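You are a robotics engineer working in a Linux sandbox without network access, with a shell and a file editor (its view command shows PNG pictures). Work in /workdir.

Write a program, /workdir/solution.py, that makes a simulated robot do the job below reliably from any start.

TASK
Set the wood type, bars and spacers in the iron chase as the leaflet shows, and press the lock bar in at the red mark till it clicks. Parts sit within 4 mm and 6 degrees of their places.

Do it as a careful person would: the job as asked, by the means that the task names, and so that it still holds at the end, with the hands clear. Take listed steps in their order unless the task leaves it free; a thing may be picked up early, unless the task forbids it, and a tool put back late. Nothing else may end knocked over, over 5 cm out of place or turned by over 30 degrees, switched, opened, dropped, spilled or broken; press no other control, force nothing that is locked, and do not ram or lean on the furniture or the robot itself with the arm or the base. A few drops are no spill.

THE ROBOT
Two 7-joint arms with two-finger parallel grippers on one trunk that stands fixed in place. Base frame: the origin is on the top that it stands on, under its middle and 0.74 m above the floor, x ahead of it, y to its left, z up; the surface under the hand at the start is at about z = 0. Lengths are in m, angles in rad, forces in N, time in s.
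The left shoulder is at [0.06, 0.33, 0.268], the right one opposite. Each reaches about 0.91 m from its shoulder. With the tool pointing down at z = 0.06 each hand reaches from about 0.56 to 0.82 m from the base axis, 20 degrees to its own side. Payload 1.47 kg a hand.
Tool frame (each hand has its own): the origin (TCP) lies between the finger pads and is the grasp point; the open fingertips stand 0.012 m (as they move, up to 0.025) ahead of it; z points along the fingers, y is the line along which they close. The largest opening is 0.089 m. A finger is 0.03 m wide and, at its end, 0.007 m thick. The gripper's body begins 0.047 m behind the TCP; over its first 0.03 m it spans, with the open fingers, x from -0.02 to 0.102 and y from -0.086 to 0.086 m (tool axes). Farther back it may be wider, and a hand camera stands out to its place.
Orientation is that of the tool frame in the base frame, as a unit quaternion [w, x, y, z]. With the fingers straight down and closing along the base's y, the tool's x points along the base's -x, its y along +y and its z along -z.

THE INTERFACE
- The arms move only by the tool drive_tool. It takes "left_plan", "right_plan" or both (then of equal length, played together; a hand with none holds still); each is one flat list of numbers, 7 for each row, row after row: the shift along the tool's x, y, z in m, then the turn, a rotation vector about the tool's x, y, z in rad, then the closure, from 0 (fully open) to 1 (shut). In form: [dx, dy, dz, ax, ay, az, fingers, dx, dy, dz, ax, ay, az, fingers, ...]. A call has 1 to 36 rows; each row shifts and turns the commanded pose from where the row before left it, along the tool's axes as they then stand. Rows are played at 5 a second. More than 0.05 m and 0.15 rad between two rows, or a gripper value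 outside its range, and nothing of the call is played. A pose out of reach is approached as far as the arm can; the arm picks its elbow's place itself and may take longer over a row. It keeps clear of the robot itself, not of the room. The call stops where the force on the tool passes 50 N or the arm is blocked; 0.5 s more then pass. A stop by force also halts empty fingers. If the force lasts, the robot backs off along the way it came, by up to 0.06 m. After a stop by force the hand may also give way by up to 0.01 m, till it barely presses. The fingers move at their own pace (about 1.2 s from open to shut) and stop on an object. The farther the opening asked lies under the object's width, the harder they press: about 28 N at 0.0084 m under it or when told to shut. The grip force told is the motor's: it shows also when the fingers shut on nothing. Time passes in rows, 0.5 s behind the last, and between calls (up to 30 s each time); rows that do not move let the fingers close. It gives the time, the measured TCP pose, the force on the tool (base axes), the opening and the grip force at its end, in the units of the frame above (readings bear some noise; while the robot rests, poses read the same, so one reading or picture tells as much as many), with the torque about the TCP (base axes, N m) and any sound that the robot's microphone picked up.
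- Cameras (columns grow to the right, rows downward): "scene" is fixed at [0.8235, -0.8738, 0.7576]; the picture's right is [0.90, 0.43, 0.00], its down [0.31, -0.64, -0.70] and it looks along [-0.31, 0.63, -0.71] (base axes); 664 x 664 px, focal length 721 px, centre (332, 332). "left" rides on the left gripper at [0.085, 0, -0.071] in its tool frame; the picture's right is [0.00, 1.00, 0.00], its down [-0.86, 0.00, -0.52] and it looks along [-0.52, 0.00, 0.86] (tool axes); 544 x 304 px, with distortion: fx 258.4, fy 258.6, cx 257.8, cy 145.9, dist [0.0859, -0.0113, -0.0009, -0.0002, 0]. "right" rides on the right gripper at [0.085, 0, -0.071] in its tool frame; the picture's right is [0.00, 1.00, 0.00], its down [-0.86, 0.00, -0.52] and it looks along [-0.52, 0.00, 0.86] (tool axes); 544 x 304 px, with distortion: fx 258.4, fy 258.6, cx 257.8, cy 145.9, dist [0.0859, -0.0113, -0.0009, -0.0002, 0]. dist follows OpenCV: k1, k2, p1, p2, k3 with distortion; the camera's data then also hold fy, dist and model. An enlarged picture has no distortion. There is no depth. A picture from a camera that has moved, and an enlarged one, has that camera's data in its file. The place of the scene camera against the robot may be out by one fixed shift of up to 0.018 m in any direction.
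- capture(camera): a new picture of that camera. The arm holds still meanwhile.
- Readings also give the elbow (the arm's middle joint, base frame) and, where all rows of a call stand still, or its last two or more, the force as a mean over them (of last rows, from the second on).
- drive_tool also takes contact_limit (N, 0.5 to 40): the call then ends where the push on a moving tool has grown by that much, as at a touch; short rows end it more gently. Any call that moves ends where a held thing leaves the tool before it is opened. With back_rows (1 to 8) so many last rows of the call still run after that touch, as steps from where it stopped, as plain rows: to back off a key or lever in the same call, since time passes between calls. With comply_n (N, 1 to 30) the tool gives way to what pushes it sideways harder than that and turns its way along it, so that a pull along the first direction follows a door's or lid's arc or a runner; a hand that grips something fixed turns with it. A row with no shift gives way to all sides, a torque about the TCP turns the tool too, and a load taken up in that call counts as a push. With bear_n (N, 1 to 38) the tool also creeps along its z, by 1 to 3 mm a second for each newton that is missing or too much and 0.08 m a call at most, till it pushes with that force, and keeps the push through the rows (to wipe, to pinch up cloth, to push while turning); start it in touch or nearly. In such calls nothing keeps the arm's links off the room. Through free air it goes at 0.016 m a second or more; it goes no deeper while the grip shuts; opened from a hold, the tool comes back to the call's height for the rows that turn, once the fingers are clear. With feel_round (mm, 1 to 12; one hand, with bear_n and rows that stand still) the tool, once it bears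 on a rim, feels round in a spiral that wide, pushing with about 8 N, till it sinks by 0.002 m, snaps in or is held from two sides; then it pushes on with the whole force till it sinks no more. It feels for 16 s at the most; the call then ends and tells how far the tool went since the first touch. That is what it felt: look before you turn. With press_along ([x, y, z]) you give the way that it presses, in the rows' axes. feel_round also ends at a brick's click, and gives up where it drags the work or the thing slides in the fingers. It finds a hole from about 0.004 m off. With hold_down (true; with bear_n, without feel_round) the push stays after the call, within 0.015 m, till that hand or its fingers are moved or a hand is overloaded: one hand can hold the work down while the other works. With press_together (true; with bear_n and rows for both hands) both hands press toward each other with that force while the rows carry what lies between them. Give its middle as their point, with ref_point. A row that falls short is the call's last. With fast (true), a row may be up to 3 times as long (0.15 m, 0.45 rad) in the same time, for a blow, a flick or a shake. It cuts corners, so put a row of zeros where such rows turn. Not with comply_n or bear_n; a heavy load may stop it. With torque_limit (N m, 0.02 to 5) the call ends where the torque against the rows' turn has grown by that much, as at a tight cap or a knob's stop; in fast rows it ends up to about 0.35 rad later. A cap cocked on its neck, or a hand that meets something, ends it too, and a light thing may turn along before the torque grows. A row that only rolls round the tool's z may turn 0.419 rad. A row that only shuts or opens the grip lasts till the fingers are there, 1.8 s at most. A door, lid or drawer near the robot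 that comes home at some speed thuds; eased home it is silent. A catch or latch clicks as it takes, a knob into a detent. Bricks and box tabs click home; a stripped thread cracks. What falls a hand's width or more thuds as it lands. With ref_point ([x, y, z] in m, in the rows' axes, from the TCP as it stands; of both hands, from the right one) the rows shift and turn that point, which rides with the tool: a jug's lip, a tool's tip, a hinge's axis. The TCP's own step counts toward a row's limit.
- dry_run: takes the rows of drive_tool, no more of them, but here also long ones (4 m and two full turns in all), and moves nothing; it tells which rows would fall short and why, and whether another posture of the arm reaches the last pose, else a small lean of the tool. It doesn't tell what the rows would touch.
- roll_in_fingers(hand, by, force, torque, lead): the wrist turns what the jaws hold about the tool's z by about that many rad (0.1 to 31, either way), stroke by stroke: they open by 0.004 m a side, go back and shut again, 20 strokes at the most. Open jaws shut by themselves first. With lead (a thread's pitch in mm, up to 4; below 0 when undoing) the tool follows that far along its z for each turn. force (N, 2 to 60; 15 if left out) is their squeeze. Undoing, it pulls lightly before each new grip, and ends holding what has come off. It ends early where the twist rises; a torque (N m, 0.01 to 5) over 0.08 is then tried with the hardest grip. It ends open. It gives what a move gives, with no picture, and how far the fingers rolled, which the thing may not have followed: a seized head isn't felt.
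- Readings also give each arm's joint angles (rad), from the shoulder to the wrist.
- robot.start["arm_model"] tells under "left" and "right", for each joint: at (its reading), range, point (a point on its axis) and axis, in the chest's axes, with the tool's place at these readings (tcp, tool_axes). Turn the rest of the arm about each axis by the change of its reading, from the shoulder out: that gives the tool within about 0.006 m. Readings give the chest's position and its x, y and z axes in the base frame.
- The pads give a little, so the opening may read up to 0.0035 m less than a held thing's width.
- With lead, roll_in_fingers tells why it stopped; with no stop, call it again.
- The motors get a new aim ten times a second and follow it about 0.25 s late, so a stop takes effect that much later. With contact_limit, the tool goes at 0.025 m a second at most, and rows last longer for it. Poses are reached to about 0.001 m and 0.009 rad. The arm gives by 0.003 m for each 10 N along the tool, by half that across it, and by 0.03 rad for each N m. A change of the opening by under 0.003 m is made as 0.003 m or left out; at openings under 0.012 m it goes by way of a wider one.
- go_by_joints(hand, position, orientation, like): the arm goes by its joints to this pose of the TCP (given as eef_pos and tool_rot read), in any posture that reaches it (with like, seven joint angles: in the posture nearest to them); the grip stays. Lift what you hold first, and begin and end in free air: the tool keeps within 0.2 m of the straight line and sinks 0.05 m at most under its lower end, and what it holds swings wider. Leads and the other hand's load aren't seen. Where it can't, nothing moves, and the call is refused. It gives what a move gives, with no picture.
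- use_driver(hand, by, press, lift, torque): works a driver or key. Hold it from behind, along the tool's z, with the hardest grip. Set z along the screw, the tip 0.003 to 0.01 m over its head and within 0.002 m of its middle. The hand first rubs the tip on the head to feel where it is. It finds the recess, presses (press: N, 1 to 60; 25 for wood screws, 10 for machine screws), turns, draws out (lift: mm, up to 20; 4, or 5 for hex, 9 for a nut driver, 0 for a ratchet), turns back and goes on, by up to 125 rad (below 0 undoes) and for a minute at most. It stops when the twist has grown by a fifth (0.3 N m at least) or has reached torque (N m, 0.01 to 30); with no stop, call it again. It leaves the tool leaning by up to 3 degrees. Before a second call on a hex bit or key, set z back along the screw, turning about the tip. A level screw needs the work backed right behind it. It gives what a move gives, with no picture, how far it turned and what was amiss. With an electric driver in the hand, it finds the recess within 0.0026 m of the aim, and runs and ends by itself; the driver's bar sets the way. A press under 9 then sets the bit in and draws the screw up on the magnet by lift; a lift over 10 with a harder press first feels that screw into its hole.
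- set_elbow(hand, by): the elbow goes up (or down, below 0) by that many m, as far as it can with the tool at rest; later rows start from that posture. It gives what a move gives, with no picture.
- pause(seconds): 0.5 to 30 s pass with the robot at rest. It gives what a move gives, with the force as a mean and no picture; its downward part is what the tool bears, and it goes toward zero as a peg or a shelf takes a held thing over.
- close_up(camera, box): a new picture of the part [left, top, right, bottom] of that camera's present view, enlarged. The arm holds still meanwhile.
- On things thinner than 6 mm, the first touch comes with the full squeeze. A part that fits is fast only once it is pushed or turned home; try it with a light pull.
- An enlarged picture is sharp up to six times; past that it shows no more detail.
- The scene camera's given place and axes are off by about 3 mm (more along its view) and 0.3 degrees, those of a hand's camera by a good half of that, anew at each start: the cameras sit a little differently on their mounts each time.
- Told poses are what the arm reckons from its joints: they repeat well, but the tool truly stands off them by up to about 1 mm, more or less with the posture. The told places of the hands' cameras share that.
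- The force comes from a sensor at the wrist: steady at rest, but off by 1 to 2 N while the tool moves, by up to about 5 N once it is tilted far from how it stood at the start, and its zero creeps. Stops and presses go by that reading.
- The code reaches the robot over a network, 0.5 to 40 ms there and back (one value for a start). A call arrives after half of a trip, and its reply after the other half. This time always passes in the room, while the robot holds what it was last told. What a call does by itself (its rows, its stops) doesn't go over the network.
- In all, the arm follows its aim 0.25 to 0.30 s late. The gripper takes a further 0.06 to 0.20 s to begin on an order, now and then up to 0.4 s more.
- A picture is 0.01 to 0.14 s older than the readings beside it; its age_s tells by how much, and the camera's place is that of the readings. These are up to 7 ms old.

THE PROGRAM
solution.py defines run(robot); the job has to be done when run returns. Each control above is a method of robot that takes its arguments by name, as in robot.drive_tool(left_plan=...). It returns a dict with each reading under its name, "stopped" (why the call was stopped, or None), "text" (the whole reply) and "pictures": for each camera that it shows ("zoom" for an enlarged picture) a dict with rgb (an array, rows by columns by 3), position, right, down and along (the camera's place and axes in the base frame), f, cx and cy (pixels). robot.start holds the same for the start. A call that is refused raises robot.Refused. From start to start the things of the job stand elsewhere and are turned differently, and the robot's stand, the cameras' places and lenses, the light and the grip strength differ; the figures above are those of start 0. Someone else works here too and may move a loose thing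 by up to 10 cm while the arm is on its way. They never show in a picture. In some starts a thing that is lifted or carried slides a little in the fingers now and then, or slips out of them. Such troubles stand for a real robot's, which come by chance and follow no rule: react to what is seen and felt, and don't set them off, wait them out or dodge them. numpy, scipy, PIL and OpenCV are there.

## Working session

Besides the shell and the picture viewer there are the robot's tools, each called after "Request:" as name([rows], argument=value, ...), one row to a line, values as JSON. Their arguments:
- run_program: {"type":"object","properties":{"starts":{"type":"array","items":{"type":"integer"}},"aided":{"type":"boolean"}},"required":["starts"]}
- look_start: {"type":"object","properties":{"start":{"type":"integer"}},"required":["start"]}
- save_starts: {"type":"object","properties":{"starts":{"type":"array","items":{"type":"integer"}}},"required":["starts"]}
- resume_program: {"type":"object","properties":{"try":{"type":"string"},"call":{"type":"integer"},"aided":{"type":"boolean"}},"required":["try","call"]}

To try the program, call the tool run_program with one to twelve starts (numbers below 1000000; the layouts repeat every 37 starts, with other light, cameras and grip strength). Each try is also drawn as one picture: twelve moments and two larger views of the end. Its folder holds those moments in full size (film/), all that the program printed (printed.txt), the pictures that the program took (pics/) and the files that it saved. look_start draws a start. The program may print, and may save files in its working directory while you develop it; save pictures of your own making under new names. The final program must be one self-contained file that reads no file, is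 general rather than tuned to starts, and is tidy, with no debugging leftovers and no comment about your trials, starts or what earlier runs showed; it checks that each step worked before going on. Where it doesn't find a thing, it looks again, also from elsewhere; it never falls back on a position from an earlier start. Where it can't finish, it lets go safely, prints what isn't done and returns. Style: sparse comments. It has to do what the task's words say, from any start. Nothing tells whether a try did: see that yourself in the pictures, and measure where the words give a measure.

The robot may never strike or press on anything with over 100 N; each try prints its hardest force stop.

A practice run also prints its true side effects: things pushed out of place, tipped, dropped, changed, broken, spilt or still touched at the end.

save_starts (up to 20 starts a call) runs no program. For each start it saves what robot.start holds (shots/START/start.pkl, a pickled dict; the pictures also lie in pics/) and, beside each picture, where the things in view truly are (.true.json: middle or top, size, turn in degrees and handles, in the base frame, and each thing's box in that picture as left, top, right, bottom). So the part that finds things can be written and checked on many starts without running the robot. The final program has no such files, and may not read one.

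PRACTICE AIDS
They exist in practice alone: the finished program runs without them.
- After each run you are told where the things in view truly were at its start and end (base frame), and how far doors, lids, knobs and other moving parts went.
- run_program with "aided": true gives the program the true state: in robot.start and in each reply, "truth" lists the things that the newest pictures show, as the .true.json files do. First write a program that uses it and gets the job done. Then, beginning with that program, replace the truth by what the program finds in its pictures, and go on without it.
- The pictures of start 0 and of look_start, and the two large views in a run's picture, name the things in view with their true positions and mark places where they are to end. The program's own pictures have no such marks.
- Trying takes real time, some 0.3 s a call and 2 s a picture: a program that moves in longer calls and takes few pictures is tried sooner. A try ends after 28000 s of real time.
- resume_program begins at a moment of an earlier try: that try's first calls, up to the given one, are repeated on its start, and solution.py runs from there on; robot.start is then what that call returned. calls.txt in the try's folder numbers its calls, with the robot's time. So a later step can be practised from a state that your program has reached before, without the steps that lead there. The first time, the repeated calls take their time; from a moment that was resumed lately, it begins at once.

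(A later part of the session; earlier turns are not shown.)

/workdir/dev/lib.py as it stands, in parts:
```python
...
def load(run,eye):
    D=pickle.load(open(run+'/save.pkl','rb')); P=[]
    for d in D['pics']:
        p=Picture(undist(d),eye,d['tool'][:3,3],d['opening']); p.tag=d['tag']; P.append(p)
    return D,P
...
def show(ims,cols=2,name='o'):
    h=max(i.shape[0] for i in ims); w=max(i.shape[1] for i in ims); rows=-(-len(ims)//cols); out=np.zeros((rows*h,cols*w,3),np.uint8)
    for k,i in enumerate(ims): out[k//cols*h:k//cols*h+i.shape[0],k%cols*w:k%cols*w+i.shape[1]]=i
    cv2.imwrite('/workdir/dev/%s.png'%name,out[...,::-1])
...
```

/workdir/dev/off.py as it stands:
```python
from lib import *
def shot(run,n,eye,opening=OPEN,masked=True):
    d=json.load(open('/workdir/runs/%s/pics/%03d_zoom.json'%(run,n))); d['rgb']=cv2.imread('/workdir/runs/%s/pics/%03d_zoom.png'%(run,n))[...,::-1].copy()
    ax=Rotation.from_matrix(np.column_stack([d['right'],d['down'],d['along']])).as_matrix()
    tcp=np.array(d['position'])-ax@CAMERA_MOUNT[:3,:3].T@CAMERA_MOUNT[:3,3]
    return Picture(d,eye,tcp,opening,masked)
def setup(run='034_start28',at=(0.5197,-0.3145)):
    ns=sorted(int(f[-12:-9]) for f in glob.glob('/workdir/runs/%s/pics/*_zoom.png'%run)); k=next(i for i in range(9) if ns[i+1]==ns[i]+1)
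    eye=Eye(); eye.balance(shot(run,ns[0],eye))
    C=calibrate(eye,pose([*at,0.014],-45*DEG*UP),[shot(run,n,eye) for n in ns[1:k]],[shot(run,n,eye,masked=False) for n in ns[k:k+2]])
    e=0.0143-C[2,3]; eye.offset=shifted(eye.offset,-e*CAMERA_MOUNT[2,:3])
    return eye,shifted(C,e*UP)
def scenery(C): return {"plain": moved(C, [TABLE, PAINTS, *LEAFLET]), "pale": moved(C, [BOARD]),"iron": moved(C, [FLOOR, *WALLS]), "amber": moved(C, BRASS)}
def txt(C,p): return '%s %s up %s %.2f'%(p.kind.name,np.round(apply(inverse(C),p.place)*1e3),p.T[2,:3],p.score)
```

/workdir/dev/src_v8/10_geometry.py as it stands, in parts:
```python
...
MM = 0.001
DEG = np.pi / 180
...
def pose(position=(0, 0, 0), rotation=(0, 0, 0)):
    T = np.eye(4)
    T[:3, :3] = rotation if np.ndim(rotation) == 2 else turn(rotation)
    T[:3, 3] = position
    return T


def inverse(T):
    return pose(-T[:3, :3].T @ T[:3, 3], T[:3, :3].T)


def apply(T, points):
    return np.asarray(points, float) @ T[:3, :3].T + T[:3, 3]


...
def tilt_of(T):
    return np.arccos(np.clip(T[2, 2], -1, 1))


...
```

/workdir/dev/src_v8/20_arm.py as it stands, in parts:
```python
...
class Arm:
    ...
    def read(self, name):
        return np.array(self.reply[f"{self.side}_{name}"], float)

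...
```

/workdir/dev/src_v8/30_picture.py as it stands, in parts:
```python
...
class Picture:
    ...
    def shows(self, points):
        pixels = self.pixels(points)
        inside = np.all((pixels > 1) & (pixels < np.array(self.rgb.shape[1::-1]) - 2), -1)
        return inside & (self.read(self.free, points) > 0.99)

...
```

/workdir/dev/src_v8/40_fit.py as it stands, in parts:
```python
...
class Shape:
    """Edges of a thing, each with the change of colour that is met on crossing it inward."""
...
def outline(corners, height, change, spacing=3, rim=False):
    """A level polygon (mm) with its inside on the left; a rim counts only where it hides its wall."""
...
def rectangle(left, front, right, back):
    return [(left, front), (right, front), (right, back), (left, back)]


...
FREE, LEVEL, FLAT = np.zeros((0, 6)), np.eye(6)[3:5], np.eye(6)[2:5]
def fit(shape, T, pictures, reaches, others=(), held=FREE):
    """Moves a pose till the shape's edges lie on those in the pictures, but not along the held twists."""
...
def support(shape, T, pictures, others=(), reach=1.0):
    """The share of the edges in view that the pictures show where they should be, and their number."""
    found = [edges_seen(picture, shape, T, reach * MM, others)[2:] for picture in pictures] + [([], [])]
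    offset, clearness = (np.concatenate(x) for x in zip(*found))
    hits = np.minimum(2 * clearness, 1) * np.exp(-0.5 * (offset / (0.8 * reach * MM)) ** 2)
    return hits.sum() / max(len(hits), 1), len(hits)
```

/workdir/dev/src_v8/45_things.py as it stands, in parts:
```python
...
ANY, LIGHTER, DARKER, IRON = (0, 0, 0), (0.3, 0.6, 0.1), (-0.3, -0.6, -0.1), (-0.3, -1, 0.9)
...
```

View /workdir/dev/o3.png

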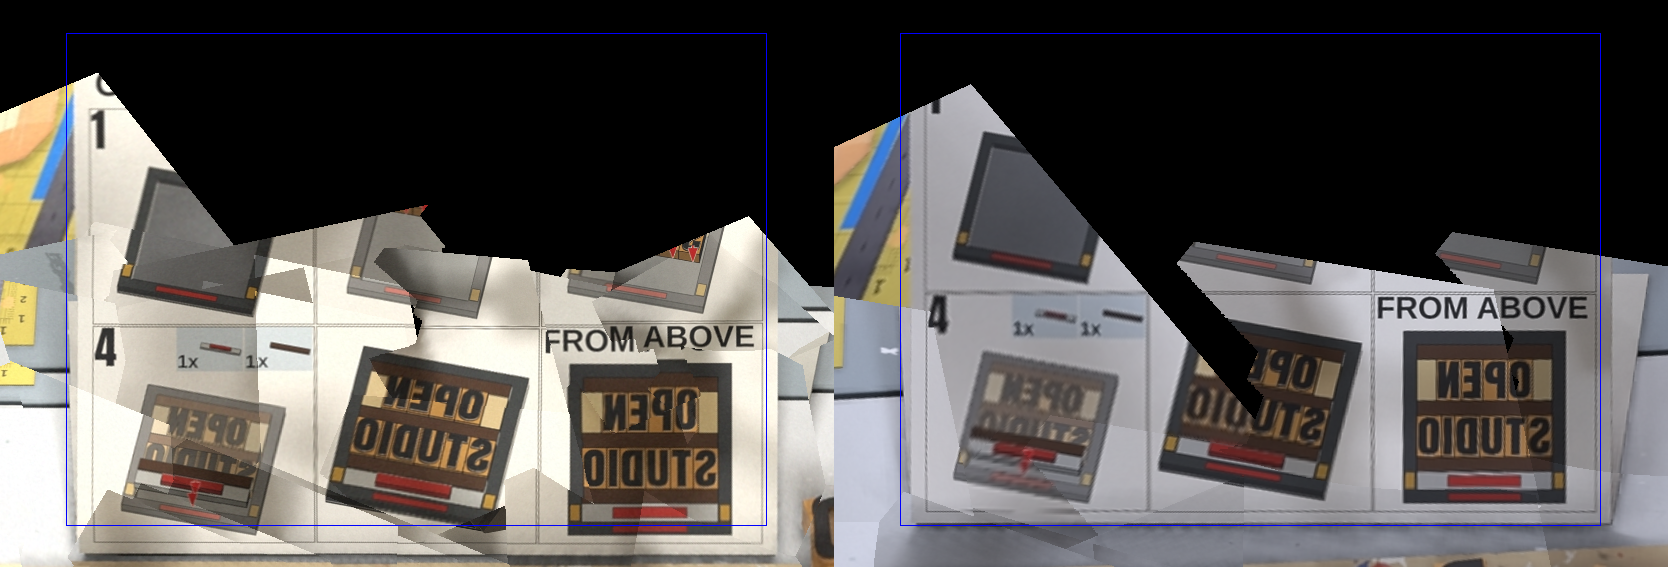

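```bash
cd /workdir/dev; cat > o8.py <<'E'
from off import *
runs=[('038_start36',(0.5197,-0.385)),('038_start32',(0.5197,-0.3145)),('038_start33',(0.5197,-0.385)),('038_start34',(0.5197,-0.3145)),('038_start301',(0.5197,-0.3145)),('038_start312',(0.4843,-0.35)),('035_start104',(0.4843,-0.35)),('035_start100',(0.5197,-0.3145))]
ims=[]
def panel(w,h): return Shape([],outline(rectangle(-w/2,-h/2,w/2,h/2),0,DARKER))
for run,at in runs:
    eye,C=setup(run,at)
    ns=sorted(int(f[-12:-9]) for f in glob.glob('/workdir/runs/%s/pics/*_zoom.png'%run)); P=[shot(run,n,eye) for n in ns if n<(50 if run!='038_start36' else 600) and n+1 not in ns and n-1 not in ns]
    P=[p for p in P if np.allclose(p.rgb.shape[:2],P[0].rgb.shape[:2])]
    G=[C@pose([x*MM,y*MM,0.0474],[60*DEG,0,0]) for x in range(205,290,10) for y in (203,210,217)]
    S=panel(97.5,103.5)
    Q=[p for p in P if p.shows(apply(G[13],S.points)).mean()>0.4][:8]
    T=max((fit(S,T,Q,(9,6,4,3,2,1.5),held=FLAT) for T in G),key=lambda T:support(S,T,Q,reach=1.5)[0])
    best=max(((support(S,U,Q,reach=.7)[0],w,h,U) for w in (96.5,97.5,98.5) for h in (102.5,103.5,104.5) for S in [panel(w,h)] for U in [fit(S,T,Q,(3,2,1.5,1,1))]),key=lambda x:x[0])
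    T=best[3]; L=inverse(C)@T; print(run,len(Q),'%.2f'%best[0],best[1:3],L[:3,3]*1e3,'slope %.1f yaw %.1f'%(tilt_of(L)/DEG,np.arctan2(L[1,0],L[0,0])/DEG))
    if run not in ('038_start36','038_start34'): continue
    X,Y=np.meshgrid(np.arange(-390,110,.6),np.arange(250,-90,-.6)); pts=apply(T,np.dstack([X,Y,0*X]).reshape(-1,3)*MM).reshape(*X.shape,3)
    out=np.zeros((*X.shape,3),np.uint8); best=np.zeros(X.shape)
    for p in P:
        ray=p.origin-pts; q=p.shows(pts)*np.maximum(ray@T[:3,2],0)/np.sum(ray**2,2); m=q>best; out[m]=p.read(p.rgb,pts)[m]; best[m]=q[m]
    px=lambda x,y:(int((x+390)/.6),int((250-y)/.6))
    cv2.rectangle(out,px(-344,-64),px(76,233),(0,0,255),1); ims.append(out)
show(ims,2,'o3')
E
OMP_NUM_THREADS=1 python3 o8.py; ls /workdir/shots | head -50; cat /workdir/shots/36/pics/*scene*.true.json 2>/dev/null | python3 -c "
import json,sys
d=json.load(sys.stdin)
for t in (d if isinstance(d,list) else d.get('things',d)):
    if 'leaf' in str(t) or 'stand' in str(t): print(t)
"
```

```text
038_start36 8 0.42 (97.5, 104.5) [233.18 204.36  47.44] slope 61.1 yaw 0.3
038_start32 3 0.96 (97.5, 103.5) [220.12 196.21  47.73] slope 59.9 yaw -0.1
038_start33 2 0.93 (97.5, 103.5) [245.34 214.36  47.97] slope 59.6 yaw 1.7
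038_start34 3 0.96 (96.5, 103.5) [224.01 213.84  47.69] slope 60.5 yaw 0.5
038_start301 3 0.96 (97.5, 104.5) [263.91 200.27  48.54] slope 61.1 yaw -1.3
038_start312 3 0.85 (96.5, 102.5) [233.73 195.26  49.06] slope 60.2 yaw -0.1
035_start104 3 0.97 (97.5, 103.5) [246.21 204.62  47.32] slope 59.8 yaw -3.1
035_start100 3 0.96 (97.5, 104.5) [272.55 214.46  47.7 ] slope 60.4 yaw 1.4
0
1
10
11
12
13
14
15
16
17
18
19
2
3
4
5
6
7
8
9Traceback (most recent call last):
  File "<string>", line 3, in <module>
    d=json.load(sys.stdin)
    return loads(fp.read(),
        cls=cls, object_hook=object_hook,
        parse_float=parse_float, parse_int=parse_int,
        parse_constant=parse_constant, object_pairs_hook=object_pairs_hook, **kw)
    return _default_decoder.decode(s)
           ~~~~~~~~~~~~~~~~~~~~~~~^^^
    obj, end = self.raw_decode(s, idx=_w(s, 0).end())
               ~~~~~~~~~~~~~~~^^^^^^^^^^^^^^^^^^^^^^^
    raise JSONDecodeError("Expecting value", s, err.value) from None
json.decoder.JSONDecodeError: Expecting value: line 1 column 1 (char 0)
```

```bash
cd /workdir; sed -n 1,300p src/80_job.py
```

```text
# ---------------------------------------------------------------- the forme

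FORME = (["bar"], ["spacer", *"NEPO", "spacer"], ["bar"], [*"OIDUTS"], ["bar"], ["lock"])
GAP = 0.4 * MM


class Slot:
    """A part's place in the chase's frame."""

    def __init__(self, kind, x, y, row, last):
        self.kind, self.row, self.last, self.T = kind, row, last, pose([x, y, kind.half[2]])

    @property
    def solids(self):
        return moved(self.T, self.kind.solids)

    def touches(self, other):
        return other is not self and clearance(self.solids, other.solids) < MM


def lay_out():
    slots, back = [], HALF_DEPTH - MM
    for row, names in enumerate(FORME):
        kinds = [KINDS[name] for name in names]
        left = -(sum(kind.size[0] + GAP for kind in kinds) - GAP) / 2
        for i, kind in enumerate(kinds):
            slots.append(Slot(kind, left + kind.half[0], back - kind.half[1], row, i == len(kinds) - 1))
            left += kind.size[0] + GAP
        back -= kinds[0].size[1] + GAP
    return slots


SLOTS = lay_out()
LOCK = SLOTS[-1]


def letting_go(slot, grip_pose, width):
    """How high over the floor and how far short of its place a part has to be let go, for the fingers' sake."""
    solids = [FLOOR, *WALLS] + solids_of(SLOTS[:SLOTS.index(slot)])
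    hand = moved(slot.T @ grip_pose, finger_boxes(width) + finger_boxes(width + 4 * MM))
    room = slot.T[1, 3] - slot.kind.half[1] + HALF_DEPTH - FINGER_THIN - 3 * MM
    shorts = [short for short in np.arange(11, 20, 2) * MM if short < room] or [0]
    for drop, short in product(np.arange(0.5, 5.6, 0.5) * MM, shorts):
        if clearance(moved(pose([MM, -short, drop]), hand), solids) > 0.9 * MM:
            return drop, short
    return None


@lru_cache(None)
def grip_depth(slot):
    """The deepest grip with which the part can be put on the floor, else a shallow one."""
    for depth in np.array([12, 10, 9, 8, 7]) * MM:
        grip = setting_grip(slot.kind, depth, 1)
        plan = letting_go(slot, grip.T, grip.width)
        if plan and plan[0] < 1.1 * MM and depth < slot.kind.half[2] + 2 * MM:
            return depth
    return 6 * MM


# ---------------------------------------------------------------- the job

BOARD_PLACES = [(x, 0.015, 0) for x in (0.32, 0.17, -0.17, -0.32)]
OUTER_PLACES = [(-0.45, 0.03, 0), (0.43, 0, 0), (0.3, -0.17, 0), (0.1, -0.2, 0), (-0.1, -0.2, 0), (-0.27, -0.13, 0),
                (-0.3, 0.17, 0)]
CHASE_PLACES = [(0, 0, 0), (0, 0, 0.03)]
BACK, LEFT, FRONT, RIGHT = np.arange(4) * np.pi / 2
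OVER_BARS, OVER_TYPE = 18.5 * MM, 24.5 * MM
DROP, TRIES = 4 * MM, 25


class Job:
    def __init__(self, robot):
        self.robot, self.bench = robot, Bench(robot)
        self.arm, self.width, self.widened, self.locked = self.bench.arm, 0.0, None, False
        self.tries, self.pushes, self.failures = Counter(), Counter(), 0

    def park_other_hand(self):
        other = Arm(self.robot, "left")
        high = shifted(other.aim, (0.42 - other.aim[2, 3]) * UP)
        other.line(high, high, pose(np.r_[other.shoulder[:2] + (0.27, 0.03), 0.42], high[:3, :3]))

    def error(self, slot, T):
        """How far a pose is off the slot: along x, y and z of the chase, and turned."""
        local = inverse(self.bench.chase @ slot.T) @ T
        ways = 1 + slot.kind.two_way
        return np.r_[local[:3, 3], wrap(ways * heading_of(local)) / ways]

    def hemming(self, slot):
        """The slots next to this one that come later in the forme, but are filled already."""
        return [other for other in SLOTS[SLOTS.index(slot):] if other in self.bench.set and slot.touches(other)]

    # ------------------------------------------------------------ taking

    def seek(self, slot):
        """The part for the slot or one that has to go first, seen just now, with the pictures that show it."""
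        bench = self.bench

        def candidates():
            return [part for part in bench.loose if part.kind is slot.kind or bench.in_chase(part)]

        def merit(part):
            urgency = bench.in_chase(part) + bench.on_forme(part) + 0.5 * (part.kind is slot.kind)
            return (urgency + min(part.score, 0.65) + 0.05 * bool(self.direct(part, slot)) - 0.2 * part.toppled
                    - 0.05 * np.linalg.norm(part.place - bench.chase[:3, 3]))

        inner = [*apply(bench.room, BOARD_PLACES), *apply(bench.chase, CHASE_PLACES)]
        places = [place for group in (inner, apply(bench.room, OUTER_PLACES))
                  for place in sorted(group, key=lambda place: np.linalg.norm((place - self.arm.aim[:3, 3])[:2]))]
        search = [(place, spin) for spin in (0, np.pi / 2) for place in places]
        for _ in range(len(search) + 6):
            if not candidates():
                if not search:
                    break
                if len(search) == len(places):
                    bench.misses.clear()
                bench.look_round(*search.pop(0))
                continue
            old = max(candidates(), key=merit)
            pictures = bench.look_closely(old)
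            for part in candidates():
                if np.linalg.norm(part.place - old.place) < 0.02:
                    return part, pictures
        raise Hopeless(f"no {slot.kind.name} was found")

    def touch_top(self, part):
        """Sets the shut fingers on a part; tells how much higher than thought its top is, or None without room."""
        bench, arm = self.bench, self.arm
        above, length = part.place + 0.1 * UP, part.T[:3, part.kind.half.argmax()]
        top = above + (tip_ahead(0) - min(entry(above, -UP, solid) for solid in part.solids)) * UP
        for spin in np.array([0, 180, 90, -90]) * DEG:
            tool = pose(top, pointing_down(bench.nearer(np.arctan2(length[1], length[0])) + spin))
            if arm.posture(tool) is not None and clearance(moved(tool, hand_boxes(0)), bench.solids(but=part)) > MM:
                arm.fingers(0)
                bench.travel(shifted(tool, 0.016 * UP))
                if not arm.creep(shifted(tool, -7 * MM * UP), 0.8 * MM, 3.0):
                    raise Trouble(f"the {part.kind.name} is no longer where it was")
                return arm.measured[2, 3] - top[2]
        return None

    def feel_spacer(self, part):
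        """Tells by its height whether a spacer stands right; in pictures it looks much the same on its side."""
        if not part.flat or abs(part.T[2, 1]) > 0.5 or (excess := self.touch_top(part)) is None:
            return False
        self.arm.rise(0.02)
        half, middle = part.kind.half, np.abs(part.T[2, :3]) @ part.kind.half
        base = pose(part.place - middle * UP, np.arctan2(-part.T[0, 1], part.T[1, 1]) * UP)
        on_side = 2 * middle + excess > half[0] + half[2]
        part.T = shifted(base @ ON_SIDE, half[0] * UP) if on_side else shifted(base, half[2] * UP)
        return not on_side

    def direct(self, part, slot):
        """A grip with which the part can go straight into the slot: (turn of the part, grip, opening) or None."""
        bench, options = self.bench, []
        if part.toppled or part.kind is not slot.kind:
            return None
        for flip, side in product((np.eye(4), HALF_TURN)[:1 + part.kind.two_way], (1, -1)):
            grip = setting_grip(part.kind, grip_depth(slot), side)
            if self.arm.posture(bench.chase @ slot.T @ grip.T) is None:
                continue
            tool = part.T @ flip @ grip.T
            if opening := best_opening(bench, part, tool, grip.width):
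                spin = abs(wrap(heading_of(tool) - heading_of(self.arm.aim)))
                options.append((opening / MM - spin + side, flip, grip, opening))
        return max(options, key=lambda option: option[0])[1:] if options else None

    def pick(self, part, grip, opening, pictures):
        bench, arm, kind = self.bench, self.arm, part.kind
        arm.asked = opening
        bench.travel(backed(part.T @ grip.approach, HOVER))
        picture = bench.shoot(corners_of(part.solids, 12 * MM))
        others = near(part.place, bench.solids(but=part), 0.11)
        pictures, kept = ([picture], FLAT) if part.flat else ([picture] + pictures, FREE)
        T = fit(kind.shape, part.T, pictures, (2.5, 2, 1.5, 1, 1), others, kept)
        displaced = kind.long and bench.misses_at(part.place) < 2 and not ends_shown(kind, T, picture, others)
        bench.misses.append(part.place)
        if displaced or judge(kind, T, [picture], others) < 0.4 or apart(T, part.T)[0] > 6 * MM:
            raise Trouble(f"the {kind.name} is no longer where it was")
        part.T, tool = T, T @ grip.approach
        arm.line(backed(tool, 0.75 * HOVER))
        if arm.creep(tool):
            arm.line(backed(tool, HOVER), step=0.01)
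            raise Trouble(f"the fingers met something at the {kind.name}")
        before = arm.measured
        arm.fingers(grip.width - 12 * MM)
        widest = grip.width if np.allclose(grip.approach, grip.T) else np.linalg.norm(kind.size[:2])
        if not grip.width - 5 * MM < arm.opening < widest + 2.5 * MM:
            arm.fingers(opening)
            arm.line(backed(tool, HOVER), step=0.01)
            raise Trouble(f"the fingers missed the {kind.name}")
        bench.misses.pop()
        bench.loose.remove(part)
        bench.held, self.width = Part(kind, inverse(grip.T)), grip.width
        bench.held.T[[0, 2], 3] = (inverse(before) @ T)[[0, 2], 3]
        arm.line(shifted(tool, 8 * MM * UP), shifted(backed(tool, 0.01), 0.02 * UP), step=0.008)
        self.check_hold()

    @property
    def holding(self):
        return self.bench.held and self.arm.opening > self.width - 7 * MM

    def check_hold(self):
        if not self.holding:
            raise Trouble(f"the {self.bench.held.kind.name} slipped from the fingers")

    def see_held(self):
        """Measures how far the part has slid down in the fingers, and whether it still sits square."""
        bench, held = self.bench, self.bench.held
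        self.check_hold()
        picture = bench.shoot()
        kept = np.kron(np.eye(2), picture.tool[:3, :3].T)[[0, 3, 4]]
        tries = []
        for slide in np.array([0, 2.5, 5, 7.5]) * MM:
            T = picture.tool @ shifted(held.T, slide * UP)
            T = fit(held.kind.shape, T, [picture], (1.5, 1, 0.8, 0.6, 0.6), held=kept)
            tries.append((judge(held.kind, T, [picture]) - slide / 0.08, inverse(picture.tool) @ T))
        held.score, T = max(tries, key=lambda x: x[0])
        if T[2, 3] - held.place[2] > 1.5 * MM:
            held.T = shifted(held.T, (T[2, 3] - held.place[2] - 0.5 * MM) * UP)
        return picture

    def release(self):
        """Opens a little and draws the hand back; returns the part as it was let go."""
        bench, arm = self.bench, self.arm
        part = Part(bench.held.kind, arm.measured @ bench.held.T)
        arm.fingers(max(self.width, arm.opening) + 4 * MM)
        bench.held = None
        # A finger that is under the part has to be drawn out level.
        arm.line(arm.aim @ pose([0, -0.013 * arm.aim[2, 1], -0.025]), step=0.008)
        return part

    # ------------------------------------------------------------ taking anew

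    def stage_for(self, kind, grip, width, up):
        """A pose on the free table for a part held so, with this axis of it upward."""
        bench = self.bench
        solids = bench.solids()
        things = [solid for solid in solids if solid[1][0] < 0.5]
        axis = np.cross(up, UP)
        lying = turn((unit(axis) if axis.any() else X_AXIS) * np.arccos(up[2]))
        spins = (0, 180) if kind.long else (0, 180, 90, -90, 45, -45, 135, -135)
        options = []
        for (x, y), spin in product(STAGES, spins):
            T = bench.room @ pose([x, y, np.abs(up) @ kind.half - 14 * MM], turn(spin * DEG * UP) @ lying)
            tool = T @ grip
            if (clearance(moved(T, kind.solids), things) > 0.035
                    and clearance(moved(shifted(tool, DROP * UP), hand_boxes(width + 4 * MM)), solids) > MM
                    and (q := self.arm.posture(tool)) is not None):
                options.append((abs(q[4]) + 3 * max(0, 0.6 - q[5]) + 0.3 * abs(q[6]) + abs(q[3] - 2), T))
        return min(options, key=lambda option: option[0])[1] if options else None

    def move_aside(self, part, pictures):
        """Carries a part to the free table, turning it nearer to upright if it is not and that can be done."""
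        options = []
        for cost, grip in rough_grips(part):
            fingers = corners_of(moved(grip.T, finger_boxes(grip.width)))
            ups = [up for up in np.r_[np.eye(3), -np.eye(3)] if abs(up @ grip.T[:3, 1]) < 0.1]
            for up in ups + TIPPED if part.kind.long and part.toppled else ups:
                # With the fingers in the way, the part has to be let go above the table.
                height, steepness = np.abs(up) @ part.kind.half, -up @ grip.T[:3, 2]
                drop = max(1.5 * MM - (fingers @ up).min() - height, 0)
                if steepness > 0.45 and drop < DROP and height < 0.03 and up[2] > part.T[2, 2] - 0.5:
                    options.append((cost - 20 * up[2] - 2 * np.log(steepness) + 0.4 * (drop + height) / MM, grip, up))
        for _, grip, up in sorted(options, key=lambda option: option[0]):
            opening = best_opening(self.bench, part, part.T @ grip.approach, grip.width)
            stage = self.stage_for(part.kind, grip.T, grip.width, up) if opening else None
            if stage is not None:
                self.pick(part, grip, opening, pictures)
                self.put_down(stage)
                return True
        return False

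    def put_down(self, stage):
        bench, arm = self.bench, self.arm
        tool = stage @ inverse(bench.held.T)
        bench.travel(shifted(tool, 0.02 * UP))
        self.check_hold()
        arm.creep(shifted(tool, -6 * MM * UP), 2 * MM, 3.0)
        self.check_hold()
        bench.loose.append(Part(self.release().kind, stage))

    def put_back(self):
        """Lays what the hand holds on the free table."""
        held = self.bench.held
        upward = (self.arm.aim @ held.T)[2, :3]
        up = np.sign(upward) * (np.abs(upward) == np.abs(upward).max())
        stage = self.stage_for(held.kind, inverse(held.T), self.width, up)
        if stage is None:
            raise Trouble(f"there is no room to put the {held.kind.name} down")
        self.put_down(stage)

    def dislodge(self, part):
        """Moves a part that the fingers cannot get round into the open, by a push or with their tips on its top."""
        bench, arm = self.bench, self.arm
        ways = ways_out(bench, part)
        if not ways:
            raise Trouble(f"the {part.kind.name} has no way out")
        pushes = [(way, tool) for way in ways if (tool := pushing_pose(bench, part, way)) is not None]
        options = pushes[:2] + [(ways[0], None)]
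        way, tool = options[self.tries["dislodging"] % len(options)]
```

```bash
cd /workdir; sed -n 300,600p src/80_job.py
```

```text
        way, tool = options[self.tries["dislodging"] % len(options)]
        self.tries["dislodging"] += 1
        if tool is not None:
            arm.fingers(0)
            bench.travel(shifted(tool, 0.035 * UP))
            if not arm.creep(tool):
                arm.creep(shifted(tool, way), 2 * MM, 5.0)
        elif self.touch_top(part) is not None:
            arm.line(shifted(arm.aim, way), step=2 * MM, bear_n=3)
        else:
            raise Trouble(f"the {part.kind.name} cannot be taken")
        arm.rise(0.03)
        part.T = shifted(part.T, way)

    # ------------------------------------------------------------ setting

    def gap(self, slot):
        """The middle of the gap that the set parts leave at a slot, as x and y from the slot."""
        def beside(side):
            return [self.error(other, part.T)[0] for other, part in self.bench.set.items()
                    if other.row == slot.row and other.touches(slot) and side * (other.T[0, 3] - slot.T[0, 3]) > 0]

        return sum((beside(side) or [0.6 * MM * side])[0] for side in (-1, 1)) / 2, -0.7 * MM

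    def lower(self, slot):
        """Brings the held part down into the chase, against the part or wall on its left, and lets it go."""
        bench, arm, kind = self.bench, self.arm, slot.kind

        def tool(x, y, z, pitch=0.0):
            return bench.chase @ shifted(slot.T, [x, y, z]) @ pose(rotation=-pitch * Y_AXIS) @ inverse(bench.held.T)

        def offset():
            return self.error(slot, arm.measured @ bench.held.T)[:3]

        def slide(x, y, z, pitch=0.0, play=0.3 * MM):
            goal, force = tool(x, y, z, pitch), arm.read("contact_force")
            way = unit(goal[:3, 3] - arm.aim[:3, 3])
            touched = arm.creep(goal, 0.8 * MM, 3.0) or (force - arm.read("contact_force")) @ way > 1.3
            self.check_hold()
            return (offset() - play * way @ bench.chase[:3, :3])[:2] if touched else (x, y)

        def sink(x, y, z, pitch=0.0):
            for limit in (4.0, 6.0):
                touched = arm.creep(tool(x, y, z, pitch), 2 * MM, limit)
                self.check_hold()
                if not touched or offset()[2] < max(z + 3 * MM, 8 * MM):
                    return offset()[2] + 0.8 * MM if touched else z
            raise Trouble(f"the {kind.name} met something in the chase")

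        bench.travel(tool(3 * MM, -13 * MM * (slot is not LOCK), 0.03))
        picture = self.see_held()
        if not bench.shows_chase([picture], bench.chase, moved(picture.tool, bench.held.solids)):
            raise Trouble("the chase is no longer where it was")
        plan = letting_go(slot, inverse(bench.held.T), self.width)
        if bench.held.score < 0.4 or plan is None:
            raise Trouble(f"the {kind.name} has slid in the fingers")
        drop, short = plan
        x, y, over_rim = 3 * MM, -short if short else -2.5 * MM, RIM + 1.5 * MM
        if hemmed := self.hemming(slot):
            (x, y), self.widened = self.gap(slot), None
            drop = OVER_TYPE - kind.half[2] - bench.held.place[2] + tip_ahead(self.width)
        arm.line(tool(x, y, 0.026))
        if kind.long:
            x, pitch = 2 * MM, 2.5 * DEG
            if not short:
                _, y = slide(x, 0.6 * MM, sink(x, y, over_rim))
            x, _ = slide(-2.2 * MM, y, sink(x, y, RIM + 0.5 * MM, pitch), pitch, 0.8 * MM)
            x = max(x, -1.2 * MM)
            sink(x, y, max(RIM - 2.5 * MM, drop))
            sink(x, y, drop)
        elif hemmed:
            sink(x, y, drop)
        elif slot.last:
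            x, _ = slide(-1.5 * MM, y, sink(x, y, over_rim), play=0.6 * MM)
            sink(x, y, drop)
        else:
            slide(-0.6 * MM, y, sink(x, y, drop))
        part = self.release()
        part.T = pose(np.r_[part.place[:2], bench.chase[2, 3] + kind.half[2]], heading_of(part.T) * UP)
        bench.set[slot] = part

    def push(self, slot, toward, beyond=MM):
        """Pushes a set part till it stops or is that far beyond its slot; tells whether the fingers had room."""
        bench, arm, part = self.bench, self.arm, self.bench.set[slot]
        frame = bench.chase @ pose(rotation=toward * UP)
        place = apply(inverse(frame), part.place)
        way = apply(inverse(frame) @ bench.chase, slot.T[:3, 3])[1] + beyond - place[1]
        others = moved(inverse(frame), bench.solids(but=part))
        heading = np.round(heading_of(inverse(frame) @ arm.aim) / np.pi) * np.pi
        high, over = part.kind.size[2] - FINGER_STEP + 1.6 * MM, OVER_BARS if part.kind.letter else RIM + 1.2 * MM
        # (turn of the tool, opening, height of the tips): with the fingers' flat, with their edges, with one finger
        styles = [(90, 0.06, 4 * MM) if part.kind.long else (0, 0, high), (90, 0, 5.5 * MM), (0, 0.033, high),
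                  (0, 0.042, high), (0, 0, over), (0, 0.062, over)]
        half = part.kind.half[int(toward in (BACK, FRONT))]
        for (spin, opening, tips), aside, flip in product(styles, np.array([0, 3, -3, 6, -6, 9, -9]) * MM, (0, np.pi)):
            behind = half + (FINGER_HALF_WIDTH if spin else opening / 2 + FINGER_THIN)
            touch = pose([place[0] + aside, place[1] - behind, tips + tip_ahead(opening)],
                         pointing_down(heading + spin * DEG + flip))
            start, end = shifted(touch, -1.8 * MM * Y_AXIS), shifted(touch, way * Y_AXIS)
            nearly = shifted(touch, max(way - beyond - 2.5 * MM, -1.8 * MM) * Y_AXIS)
            fingers = moved(start, hand_boxes(opening)) + moved(nearly, hand_boxes(opening))
            if clearance(fingers, others) > 0.9 * MM and arm.posture(frame @ start) is not None:
                break
        else:
            return False
        arm.fingers(opening)
        bench.travel(frame @ shifted(start, (0.031 - tips) * UP))
        if not arm.creep(frame @ start, 2 * MM):
            arm.creep(frame @ end, 1.5 * MM)
            reached = apply(inverse(frame), arm.measured[:3, 3])[1] - touch[1, 3]
            part.T = pose(apply(frame, place + max(reached, 0) * Y_AXIS), bench.chase[:3, :3])
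            arm.line(shifted(arm.aim, -2 * MM * frame[:3, 1]))
        arm.rise(0.03)
        return True

    def widen(self, slot):
        """Pushes the parts that hem an empty slot in away from it."""
        for other in self.hemming(slot):
            toward = RIGHT if other.row == slot.row else FRONT
            if other.kind.long:
                # The fingers cannot get at a bar from the gap, so they push it with a letter of the row.
                row = [mate for mate in self.bench.set if mate.row == slot.row and mate.kind.letter]
                other = min(row, key=lambda mate: abs(mate.T[0, 3] - slot.T[0, 3] / 2), default=other)
            self.push(other, toward, 3.5 * MM)
        self.widened = slot
        self.inspect()

    def inspect(self):
        """Measures the set parts anew; those that are not seated near their places count as loose again."""
        bench = self.bench
        pictures = bench.view_chase()
        if not bench.follow_chase(pictures):
            pictures = bench.find_chase_again()
        for slot, part in list(bench.set.items()):
            if not (self.seen_in(slot, pictures) and self.pushable(slot, part)):
                bench.loose.append(bench.set.pop(slot))

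    def seen_in(self, slot, pictures):
        """Fits a set part to the pictures; tells whether they show it."""
        bench = self.bench
        kind, part = slot.kind, bench.set[slot]
        if any(bench.on_forme(other) and clearance(other.solids, part.solids) < 0.012 for other in bench.loose):
            return True
        others = near(part.place, bench.fixed + solids_of(x for x in bench.set.values() if x is not part), 0.11)
        for reaches in ((2, 1.5, 1, 0.8, 0.8), (5, 4, 3, 2, 1.5, 1, 0.8, 0.8)):
            T = fit(kind.top, part.T, pictures, reaches, others, LEVEL if slot is LOCK else FLAT)
            part.score = judge(kind, T, pictures, others, kind.top)
            if part.score > 0.65:
                break
            # Later parts hide the edges of the low ones, whose colour then has to do.
            if self.hemming(slot) and not kind.letter and colouring(kind, part.T, pictures, others) > 0.6:
                return True
        part.T = T
        # A narrow gap in a row looks much like an I, but has no wood at its ends.
        wood = colouring(kind, T, pictures, others, kind.margins) if kind.letter else 1
        return part.score > 0.45 and part.score + wood > 1

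    def pushable(self, slot, part):
        """Whether the part stands on the floor of the chase where pushing brings it into the slot."""
        x, y, z, angle = self.error(slot, part.T)
        return (part.kind is slot.kind and tilt_of(part.T) < 3 * DEG and abs(z) < (7 if slot is LOCK else 2) * MM
                and -4 * MM < x < 9 * MM and -0.03 < y < 5 * MM and abs(angle) < 12 * DEG)

    def wanted_push(self, slot):
        x, y, _, angle = self.error(slot, self.bench.set[slot].T)
        if slot is LOCK or self.pushes[slot] >= 4:
            return None
        if x > (2.5 * MM if slot.last else 0.9 * MM) and not slot.kind.long and y > -1.2 * MM:
            return LEFT
        return BACK if y < -1.2 * MM or abs(angle) > 4 * DEG else None

    def fill(self, slot):
        """Takes the next step toward getting a part into the slot."""
        bench = self.bench
        part, pictures = self.seek(slot)
        sure = part.kind.name != "spacer" or self.feel_spacer(part)
        if sure and self.pushable(slot, part):
            bench.loose.remove(part)
            bench.set[slot] = part
        elif not (way := sure and self.direct(part, slot)):
            nearest = sorted(bench.loose, key=lambda other: clearance(other.solids, part.solids))
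            if not any(self.move_aside(other, pictures) for other in nearest[:4]
                       if clearance(other.solids, part.solids) < 0.04):
                self.dislodge(part)
        elif self.hemming(slot) and self.widened is not slot:
            self.widen(slot)
        else:
            flip, grip, opening = way
            part.T = part.T @ flip
            self.pick(part, grip, opening, pictures)
            # A bar is a little higher than it is wide, so the opening tells if it lay on its side.
            if part.kind.name == "bar" and self.arm.opening > part.kind.size[1:].mean() and self.tries[slot] < 12:
                self.put_back()
                bench.loose[-1].T = bench.loose[-1].T @ pose(rotation=np.pi / 2 * X_AXIS)
                return self.move_aside(bench.loose[-1], [])
            self.lower(slot)
            self.pushes.clear()
            if self.hemming(slot):
                self.inspect()

    def press(self):
        """Presses on the lock bar's red rib, harder and harder till it clicks."""
        bench, arm = self.bench, self.arm
        bench.loose.clear()
        self.inspect()
        if len(bench.set) < len(SLOTS):
            return
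        clicks = arm.clicks
        if self.touch_top(bench.set[LOCK]) is not None:
            for force in (10, 18, 25, 32, 38):
                if arm.clicks == clicks:
                    arm.play([arm.aim] * 10, bear_n=force)
            if arm.clicks == clicks:
                arm.creep(shifted(arm.aim, -0.025 * UP), 0.7 * MM, 40.0)
            arm.rise(0.04)
        self.locked = arm.clicks > clicks
        if not self.locked:
            raise Trouble("the lock bar did not click")

    # ------------------------------------------------------------ the whole

    def step(self):
        for slot in SLOTS:
            if slot not in self.bench.set:
                return self.attempt(slot, self.fill, slot)
            if (toward := self.wanted_push(slot)) is not None:
                self.pushes[slot] += 1
                if self.push(slot, toward):
                    return self.inspect()
        self.attempt("pressing", self.press)

    def attempt(self, name, action, *arguments):
        self.tries[name] += 1
        if self.tries[name] > TRIES:
            raise Hopeless("a step failed again and again")
        action(*arguments)

    def recover(self):
        """Gets the hand free and empty after a step that went wrong, and looks at what came of it."""
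        bench, arm = self.bench, self.arm
        where = apply(arm.measured, [0, 0, 0.02])
        if where[2] < 0.08:
            arm.rise(0.03)
        if self.holding:
            self.put_back()
        bench.held = None
        bench.look_round(np.r_[where[:2], bench.chase[2, 3]], self.failures % 2 * np.pi / 2)
        if bench.near_chase(where, 0.06):
            self.inspect()

    def work(self):
        action = self.step
        while not self.locked:
            try:
                action()
                action = self.step
            except (Trouble, self.robot.Refused, ValueError, cv2.error) as reason:
                print(f"Setback: {reason}.")
                self.failures += 1
                if self.failures > 2.5 * TRIES:
                    raise Hopeless("too many steps failed")
                action = self.recover

    def leave(self):
        """Empties the hand and takes it up, clear of the work."""
        arm = self.arm
        with suppress(Trouble, self.robot.Refused):
            if self.holding:
                self.put_back()
        arm.line(shifted(arm.aim, max(0.2 - arm.aim[2, 3], 0) * UP))

    def left_undone(self):
        errors = {slot: self.error(slot, part.T) for slot, part in self.bench.set.items()}
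        undone = [f"the {slot.kind.name} (part {i}) is not in its place" for i, slot in enumerate(SLOTS, 1)
                  if slot not in errors or np.hypot(*errors[slot][:2]) > 4 * MM or abs(errors[slot][3]) > 6 * DEG]
        return undone + ["the lock bar has not clicked"] * (not self.locked)


def run(robot):
    job = Job(robot)
    try:
        job.park_other_hand()
        job.bench.find_chase()
        for place in apply(job.bench.room, BOARD_PLACES):
            job.bench.look_round(place)
        job.bench.surveyed = True
        job.work()
        job.inspect()
    except Exception as reason:
        print(f"Stopped: {reason}.")
    job.leave()
    undone = job.left_undone()
    print("Not done: " + "; ".join(undone) + "." if undone else "The forme is set and the lock bar has clicked.")
```

View /workdir/dev/o3.png

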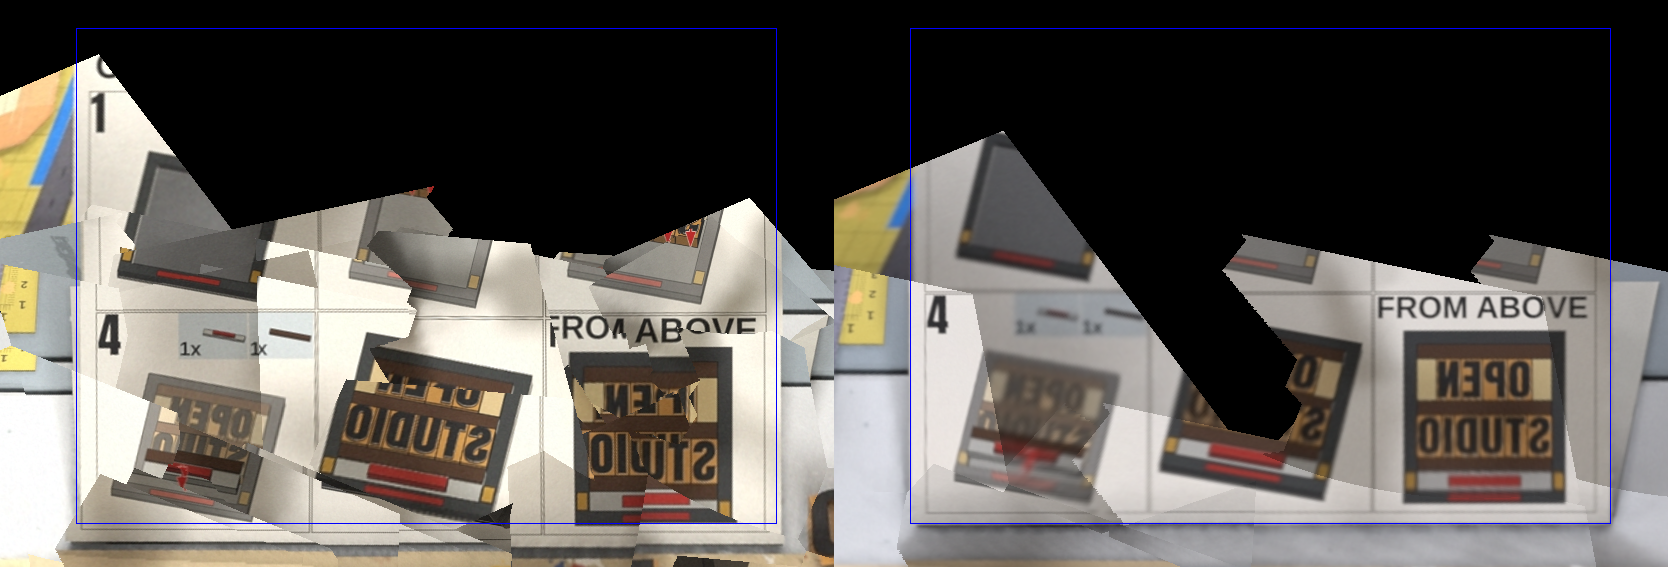

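```bash
cd /workdir; cat src/70_grips.py; python3 - <<'E'
import json,glob
d=json.load(open(glob.glob('/workdir/shots/3/pics/*scene*.true.json')[0]))
L=d if isinstance(d,list) else d.get('things',d)
print([t['name'] for t in L])
print([t for t in L if 'leaf' in t['name']])
E
```

```text
# ---------------------------------------------------------------- grips

HOVER = 0.04
LEANS = np.array([0, 15, -15, 30, -30, 36, -36, 44, -44, 54, -54]) * DEG
SKEWS = np.array([0, 15, -15, 30, -30, 45, -45]) * DEG
TIPPED = [turn(side * 35 * DEG * X_AXIS) @ UP for side in (-1, 1)]
MARGINS = np.array([2.2, 4, 7, 11, 15]) * MM
PAD = lattice(np.arange(-13, 14, 2), [0], -np.arange(2, 30, 2)) * MM


class Grip:
    """A tool pose in a part's frame, with the width that the fingers hold; they may come at the part askew."""

    def __init__(self, tip, x, z, width, skew=(0, 0, 0)):
        self.T = pose(tip - tip_ahead(width) * z, np.column_stack([x, np.cross(z, x), z]))
        self.width, self.approach = width, pose(rotation=skew) @ self.T


def backed(T, distance):
    return T @ pose([0, 0, -distance])


def setting_grip(kind, depth, side):
    """From above across the row, with the fingers clear of the side that goes against the neighbour."""
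    along = 0 if kind.long else FINGER_HALF_WIDTH + 1.5 * MM - kind.half[0]
    return Grip(np.array([along, 0, kind.half[2] - depth]), side * X_AXIS, -UP, 2 * kind.solids[-1][1][1])


def rough_grips(part):
    """Grips for a part however it lies, as (cost, grip)."""
    (body, half), up = part.kind.shape.solids[0], part.T[2, :3]
    upright = np.eye(3)[np.abs(up).argmax()]
    if part.kind.long and upright[1]:
        down = -np.sign(up[1]) * Y_AXIS
        for side in (1, -1):
            yield 0, Grip((3.7 * MM - part.kind.solids[-1][1][1]) * down, side * X_AXIS, down, part.kind.size[2])
    for across, width in zip((X_AXIS, Y_AXIS), 2 * half):
        if abs(across @ up) > 0.45 or width > 0.06:
            continue
        down = unit(across * (across @ up) - up)
        aside, bottom = np.cross(across, down), np.abs(down) @ half
        reach = np.abs(aside) @ half
        for lean, along, margin in product(LEANS, np.linspace(-0.8, 0.8, 9) * reach, MARGINS):
            z = turn(across * lean) @ down
            tip = body[:3, 3] + along * aside + (bottom - margin - FINGER_HALF_WIDTH * abs(np.sin(lean))) * down
            pad = tip - body[:3, 3] + PAD @ np.array([np.cross(across, z), across, z])
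            touching = pad[np.all(np.abs(pad) < half, 1)]
            if len(touching) < 10:
                continue
            cost = abs(lean) / 0.5 + 30 / len(touching) + np.linalg.norm(touching.mean(0)) / 0.02
            central = not part.kind.long and len(touching) > 35 and abs(touching.mean(0) @ aside) < 5 * MM
            for side, skew in product((1, -1), SKEWS if central else SKEWS[:1]):
                yield cost + abs(skew) / 0.15, Grip(tip, side * np.cross(across, z), z, width, skew * upright)


def best_opening(bench, part, tool, width):
    """The opening that leaves the fingers most room on their way in, or None if there is too little."""
    if any(bench.arm.posture(T) is None for T in (tool, backed(tool, HOVER))):
        return None
    others = near(part.place, bench.solids(but=part), 0.2)
    if clearance(moved(tool, hand_boxes(width)), others) < 1.5 * MM:
        return None
    rooms = {}
    for opening in width + np.array([18, 26, 13, 9, 6]) * MM:
        hand = [solid for back in (0, HOVER / 2) for solid in moved(backed(tool, back), hand_boxes(opening))]
        rooms[opening] = min(clearance(hand, others), clearance(hand, part.solids) - MM)
        if rooms[opening] > 4 * MM:
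            return opening
    opening = max(rooms, key=rooms.get)
    return opening if rooms[opening] > 1.5 * MM else None


def ways_out(bench, part):
    """Level shifts along a part's sides that would give the fingers more room at it, the best first."""
    bottom, length = corners_of(part.solids)[:, 2].min(), part.T[:3, part.kind.half.argmax()]
    others = [solid for solid in near(part.place, bench.solids(but=part), 0.2)
              if corners_of([solid])[:, 2].max() > bottom + 3 * MM]
    holds = part.place + np.outer([-0.055, 0, 0.055], length) * part.kind.long

    def crowding(way):
        blocked = sum(max(-clearance(moved(pose(t * way), part.solids), others), 0) for t in (0.3, 0.6, 1))
        tight = min(sum(np.exp(-distance_to(hold + way, solid) / 0.012) for solid in others) for hold in holds)
        remote = np.linalg.norm(part.place + way - apply(bench.room, [*STAGES[0], 0]))
        return blocked / 0.005 + tight + 0.5 * remote + 0.3 * np.linalg.norm(way)

    headings = np.arctan2(length[1], length[0]) + np.arange(4) * np.pi / 2
    ways = [turn(heading * UP)[:, 0] * distance for heading in headings for distance in (0.012, 0.025, 0.04, 0.06)]
    return sorted((way for way in ways if crowding(way) < crowding(0 * way)), key=crowding)


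def pushing_pose(bench, part, way):
    """Where the shut fingers find room behind a part to push it that way, or None."""
    corners, solids = corners_of(part.solids), near(part.place, bench.solids(but=part), 0.25)
    heading, behind = np.arctan2(way[1], way[0]), np.max((part.place - corners) @ unit(way)) + 2 * MM
    for tips in np.linspace(corners[:, 2].min() + 4 * MM, corners[:, 2].max() - 2.3 * MM, 10):
        flat = FINGER_THICK if tips + FINGER_STEP < corners[:, 2].max() else FINGER_THIN
        for spin, half in ((90, flat), (-90, flat), (0, FINGER_HALF_WIDTH), (180, FINGER_HALF_WIDTH)):
            place = np.r_[part.place[:2], tips + tip_ahead(0)] - (behind + half) * unit(way)
            start = pose(place, pointing_down(heading + spin * DEG))
            if all(clearance(moved(T, hand_boxes(0)), solids) > MM and bench.arm.posture(T) is not None
                   for T in (start, shifted(start, way / 2), shifted(start, way))):
                return start
    return None
['furniture bar', 'blank spacer', 'poster letter o', 'poster letter p', 'poster letter e', 'poster letter n', 'blank spacer', 'furniture bar', 'poster letter s', 'poster letter t', 'poster letter u', 'poster letter d', 'poster letter i', 'poster letter o', 'furniture bar', 'lock bar']
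[]
```

```bash
cd /workdir/dev; cat > o8.py <<'E'
from off import *
import time
runs=[('038_start36',(0.5197,-0.385))]
ims=[]
def panel(w,h): return Shape([],outline(rectangle(-w/2,-h/2,w/2,h/2),0,DARKER))
for run,at in runs:
    eye,C=setup(run,at)
    ns=sorted(int(f[-12:-9]) for f in glob.glob('/workdir/runs/%s/pics/*_zoom.png'%run)); P=[shot(run,n,eye) for n in ns if n<600 and n+1 not in ns and n-1 not in ns]
    P=[p for p in P if np.allclose(p.rgb.shape[:2],P[0].rgb.shape[:2])]
    G=[C@pose([x*MM,y*MM,0.0474],[60*DEG,0,0]) for x in range(205,290,10) for y in range(180,250,8)]
    S=panel(97.5,103.5)
    Q=[p for p in P if p.shows(apply(G[40],S.points)).mean()>0.4][:8]
    t=time.time()
    T=max((fit(S,T,Q,(9,6,4,3,2,1.5),held=FLAT) for T in G),key=lambda T:support(S,T,Q,reach=1.5)[0]); print(time.time()-t)
    best=max(((support(S,U,Q,reach=.7)[0],w,h,U) for w in (96.5,97.5,98.5) for h in (102.5,103.5,104.5) for S in [panel(w,h)] for U in [fit(S,T,Q,(3,2,1.5,1,1))]),key=lambda x:x[0])
    T=best[3]; L=inverse(C)@T; print(run,len(Q),'%.2f'%best[0],best[1:3],L[:3,3]*1e3,'slope %.1f yaw %.1f'%(tilt_of(L)/DEG,np.arctan2(L[1,0],L[0,0])/DEG))
    X,Y=np.meshgrid(np.arange(-390,110,.6),np.arange(250,-90,-.6)); pts=apply(T,np.dstack([X,Y,0*X]).reshape(-1,3)*MM).reshape(*X.shape,3)
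    out=np.zeros((*X.shape,3),np.uint8); best=np.zeros(X.shape)
    for p in P:
        ray=p.origin-pts; q=p.shows(pts)*np.maximum(ray@T[:3,2],0)/np.sum(ray**2,2); m=q>best; out[m]=p.read(p.rgb,pts)[m]; best[m]=q[m]
    px=lambda x,y:(int((x+390)/.6),int((250-y)/.6))
    cv2.rectangle(out,px(-344,-64),px(76,233),(0,0,255),1); ims.append(out)
show(ims,2,'o3')
E
OMP_NUM_THREADS=1 python3 o8.py
```

```text
4.1630003452301025
038_start36 8 0.80 (97.5, 104.5) [234.57 191.03  46.47] slope 60.2 yaw 0.1
```

Request:
look_start(start=36)

```text
clock: 0.0
left_eef_pos: [0.4624, -0.0104, 0.343]
left_tool_rot: [0.0, 0.0, 1.0, 0.0]
left_contact_force: [0.0, 0.0, 0.0]
left_torque: [0.0, 0.0, 0.0]
left_grip_width: 0.0888
left_finger_force: 0.0
left_joint angles: [0.501, 0.178, 0.229, 1.497, -0.04, 1.471, -2.412]
left_elbow: [0.144, 0.2699, 0.5472]
right_eef_pos: [0.438, -0.4543, 0.2816]
right_tool_rot: [0.0, 0.0, 1.0, 0.0]
right_contact_force: [0.0, 0.0, 0.0]
right_torque: [0.0, 0.0, 0.0]
right_grip_width: 0.0888
right_finger_force: 0.1
right_joint angles: [-1.194, -0.387, 0.754, 2.157, 0.272, 1.283, 2.585]
right_elbow: [0.0659, -0.247, 0.5541]
chest position: [0.0, 0.0001, 0.268]
chest axes: [[1.0, 0.0, 0.0], [0.0, 1.0, 0.0], [0.0, 0.0, 1.0]]
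pictures: runs/039_start36/pics/000_scene.png, runs/039_start36/pics/000_right.png, runs/039_start36/pics/000_left.png
```

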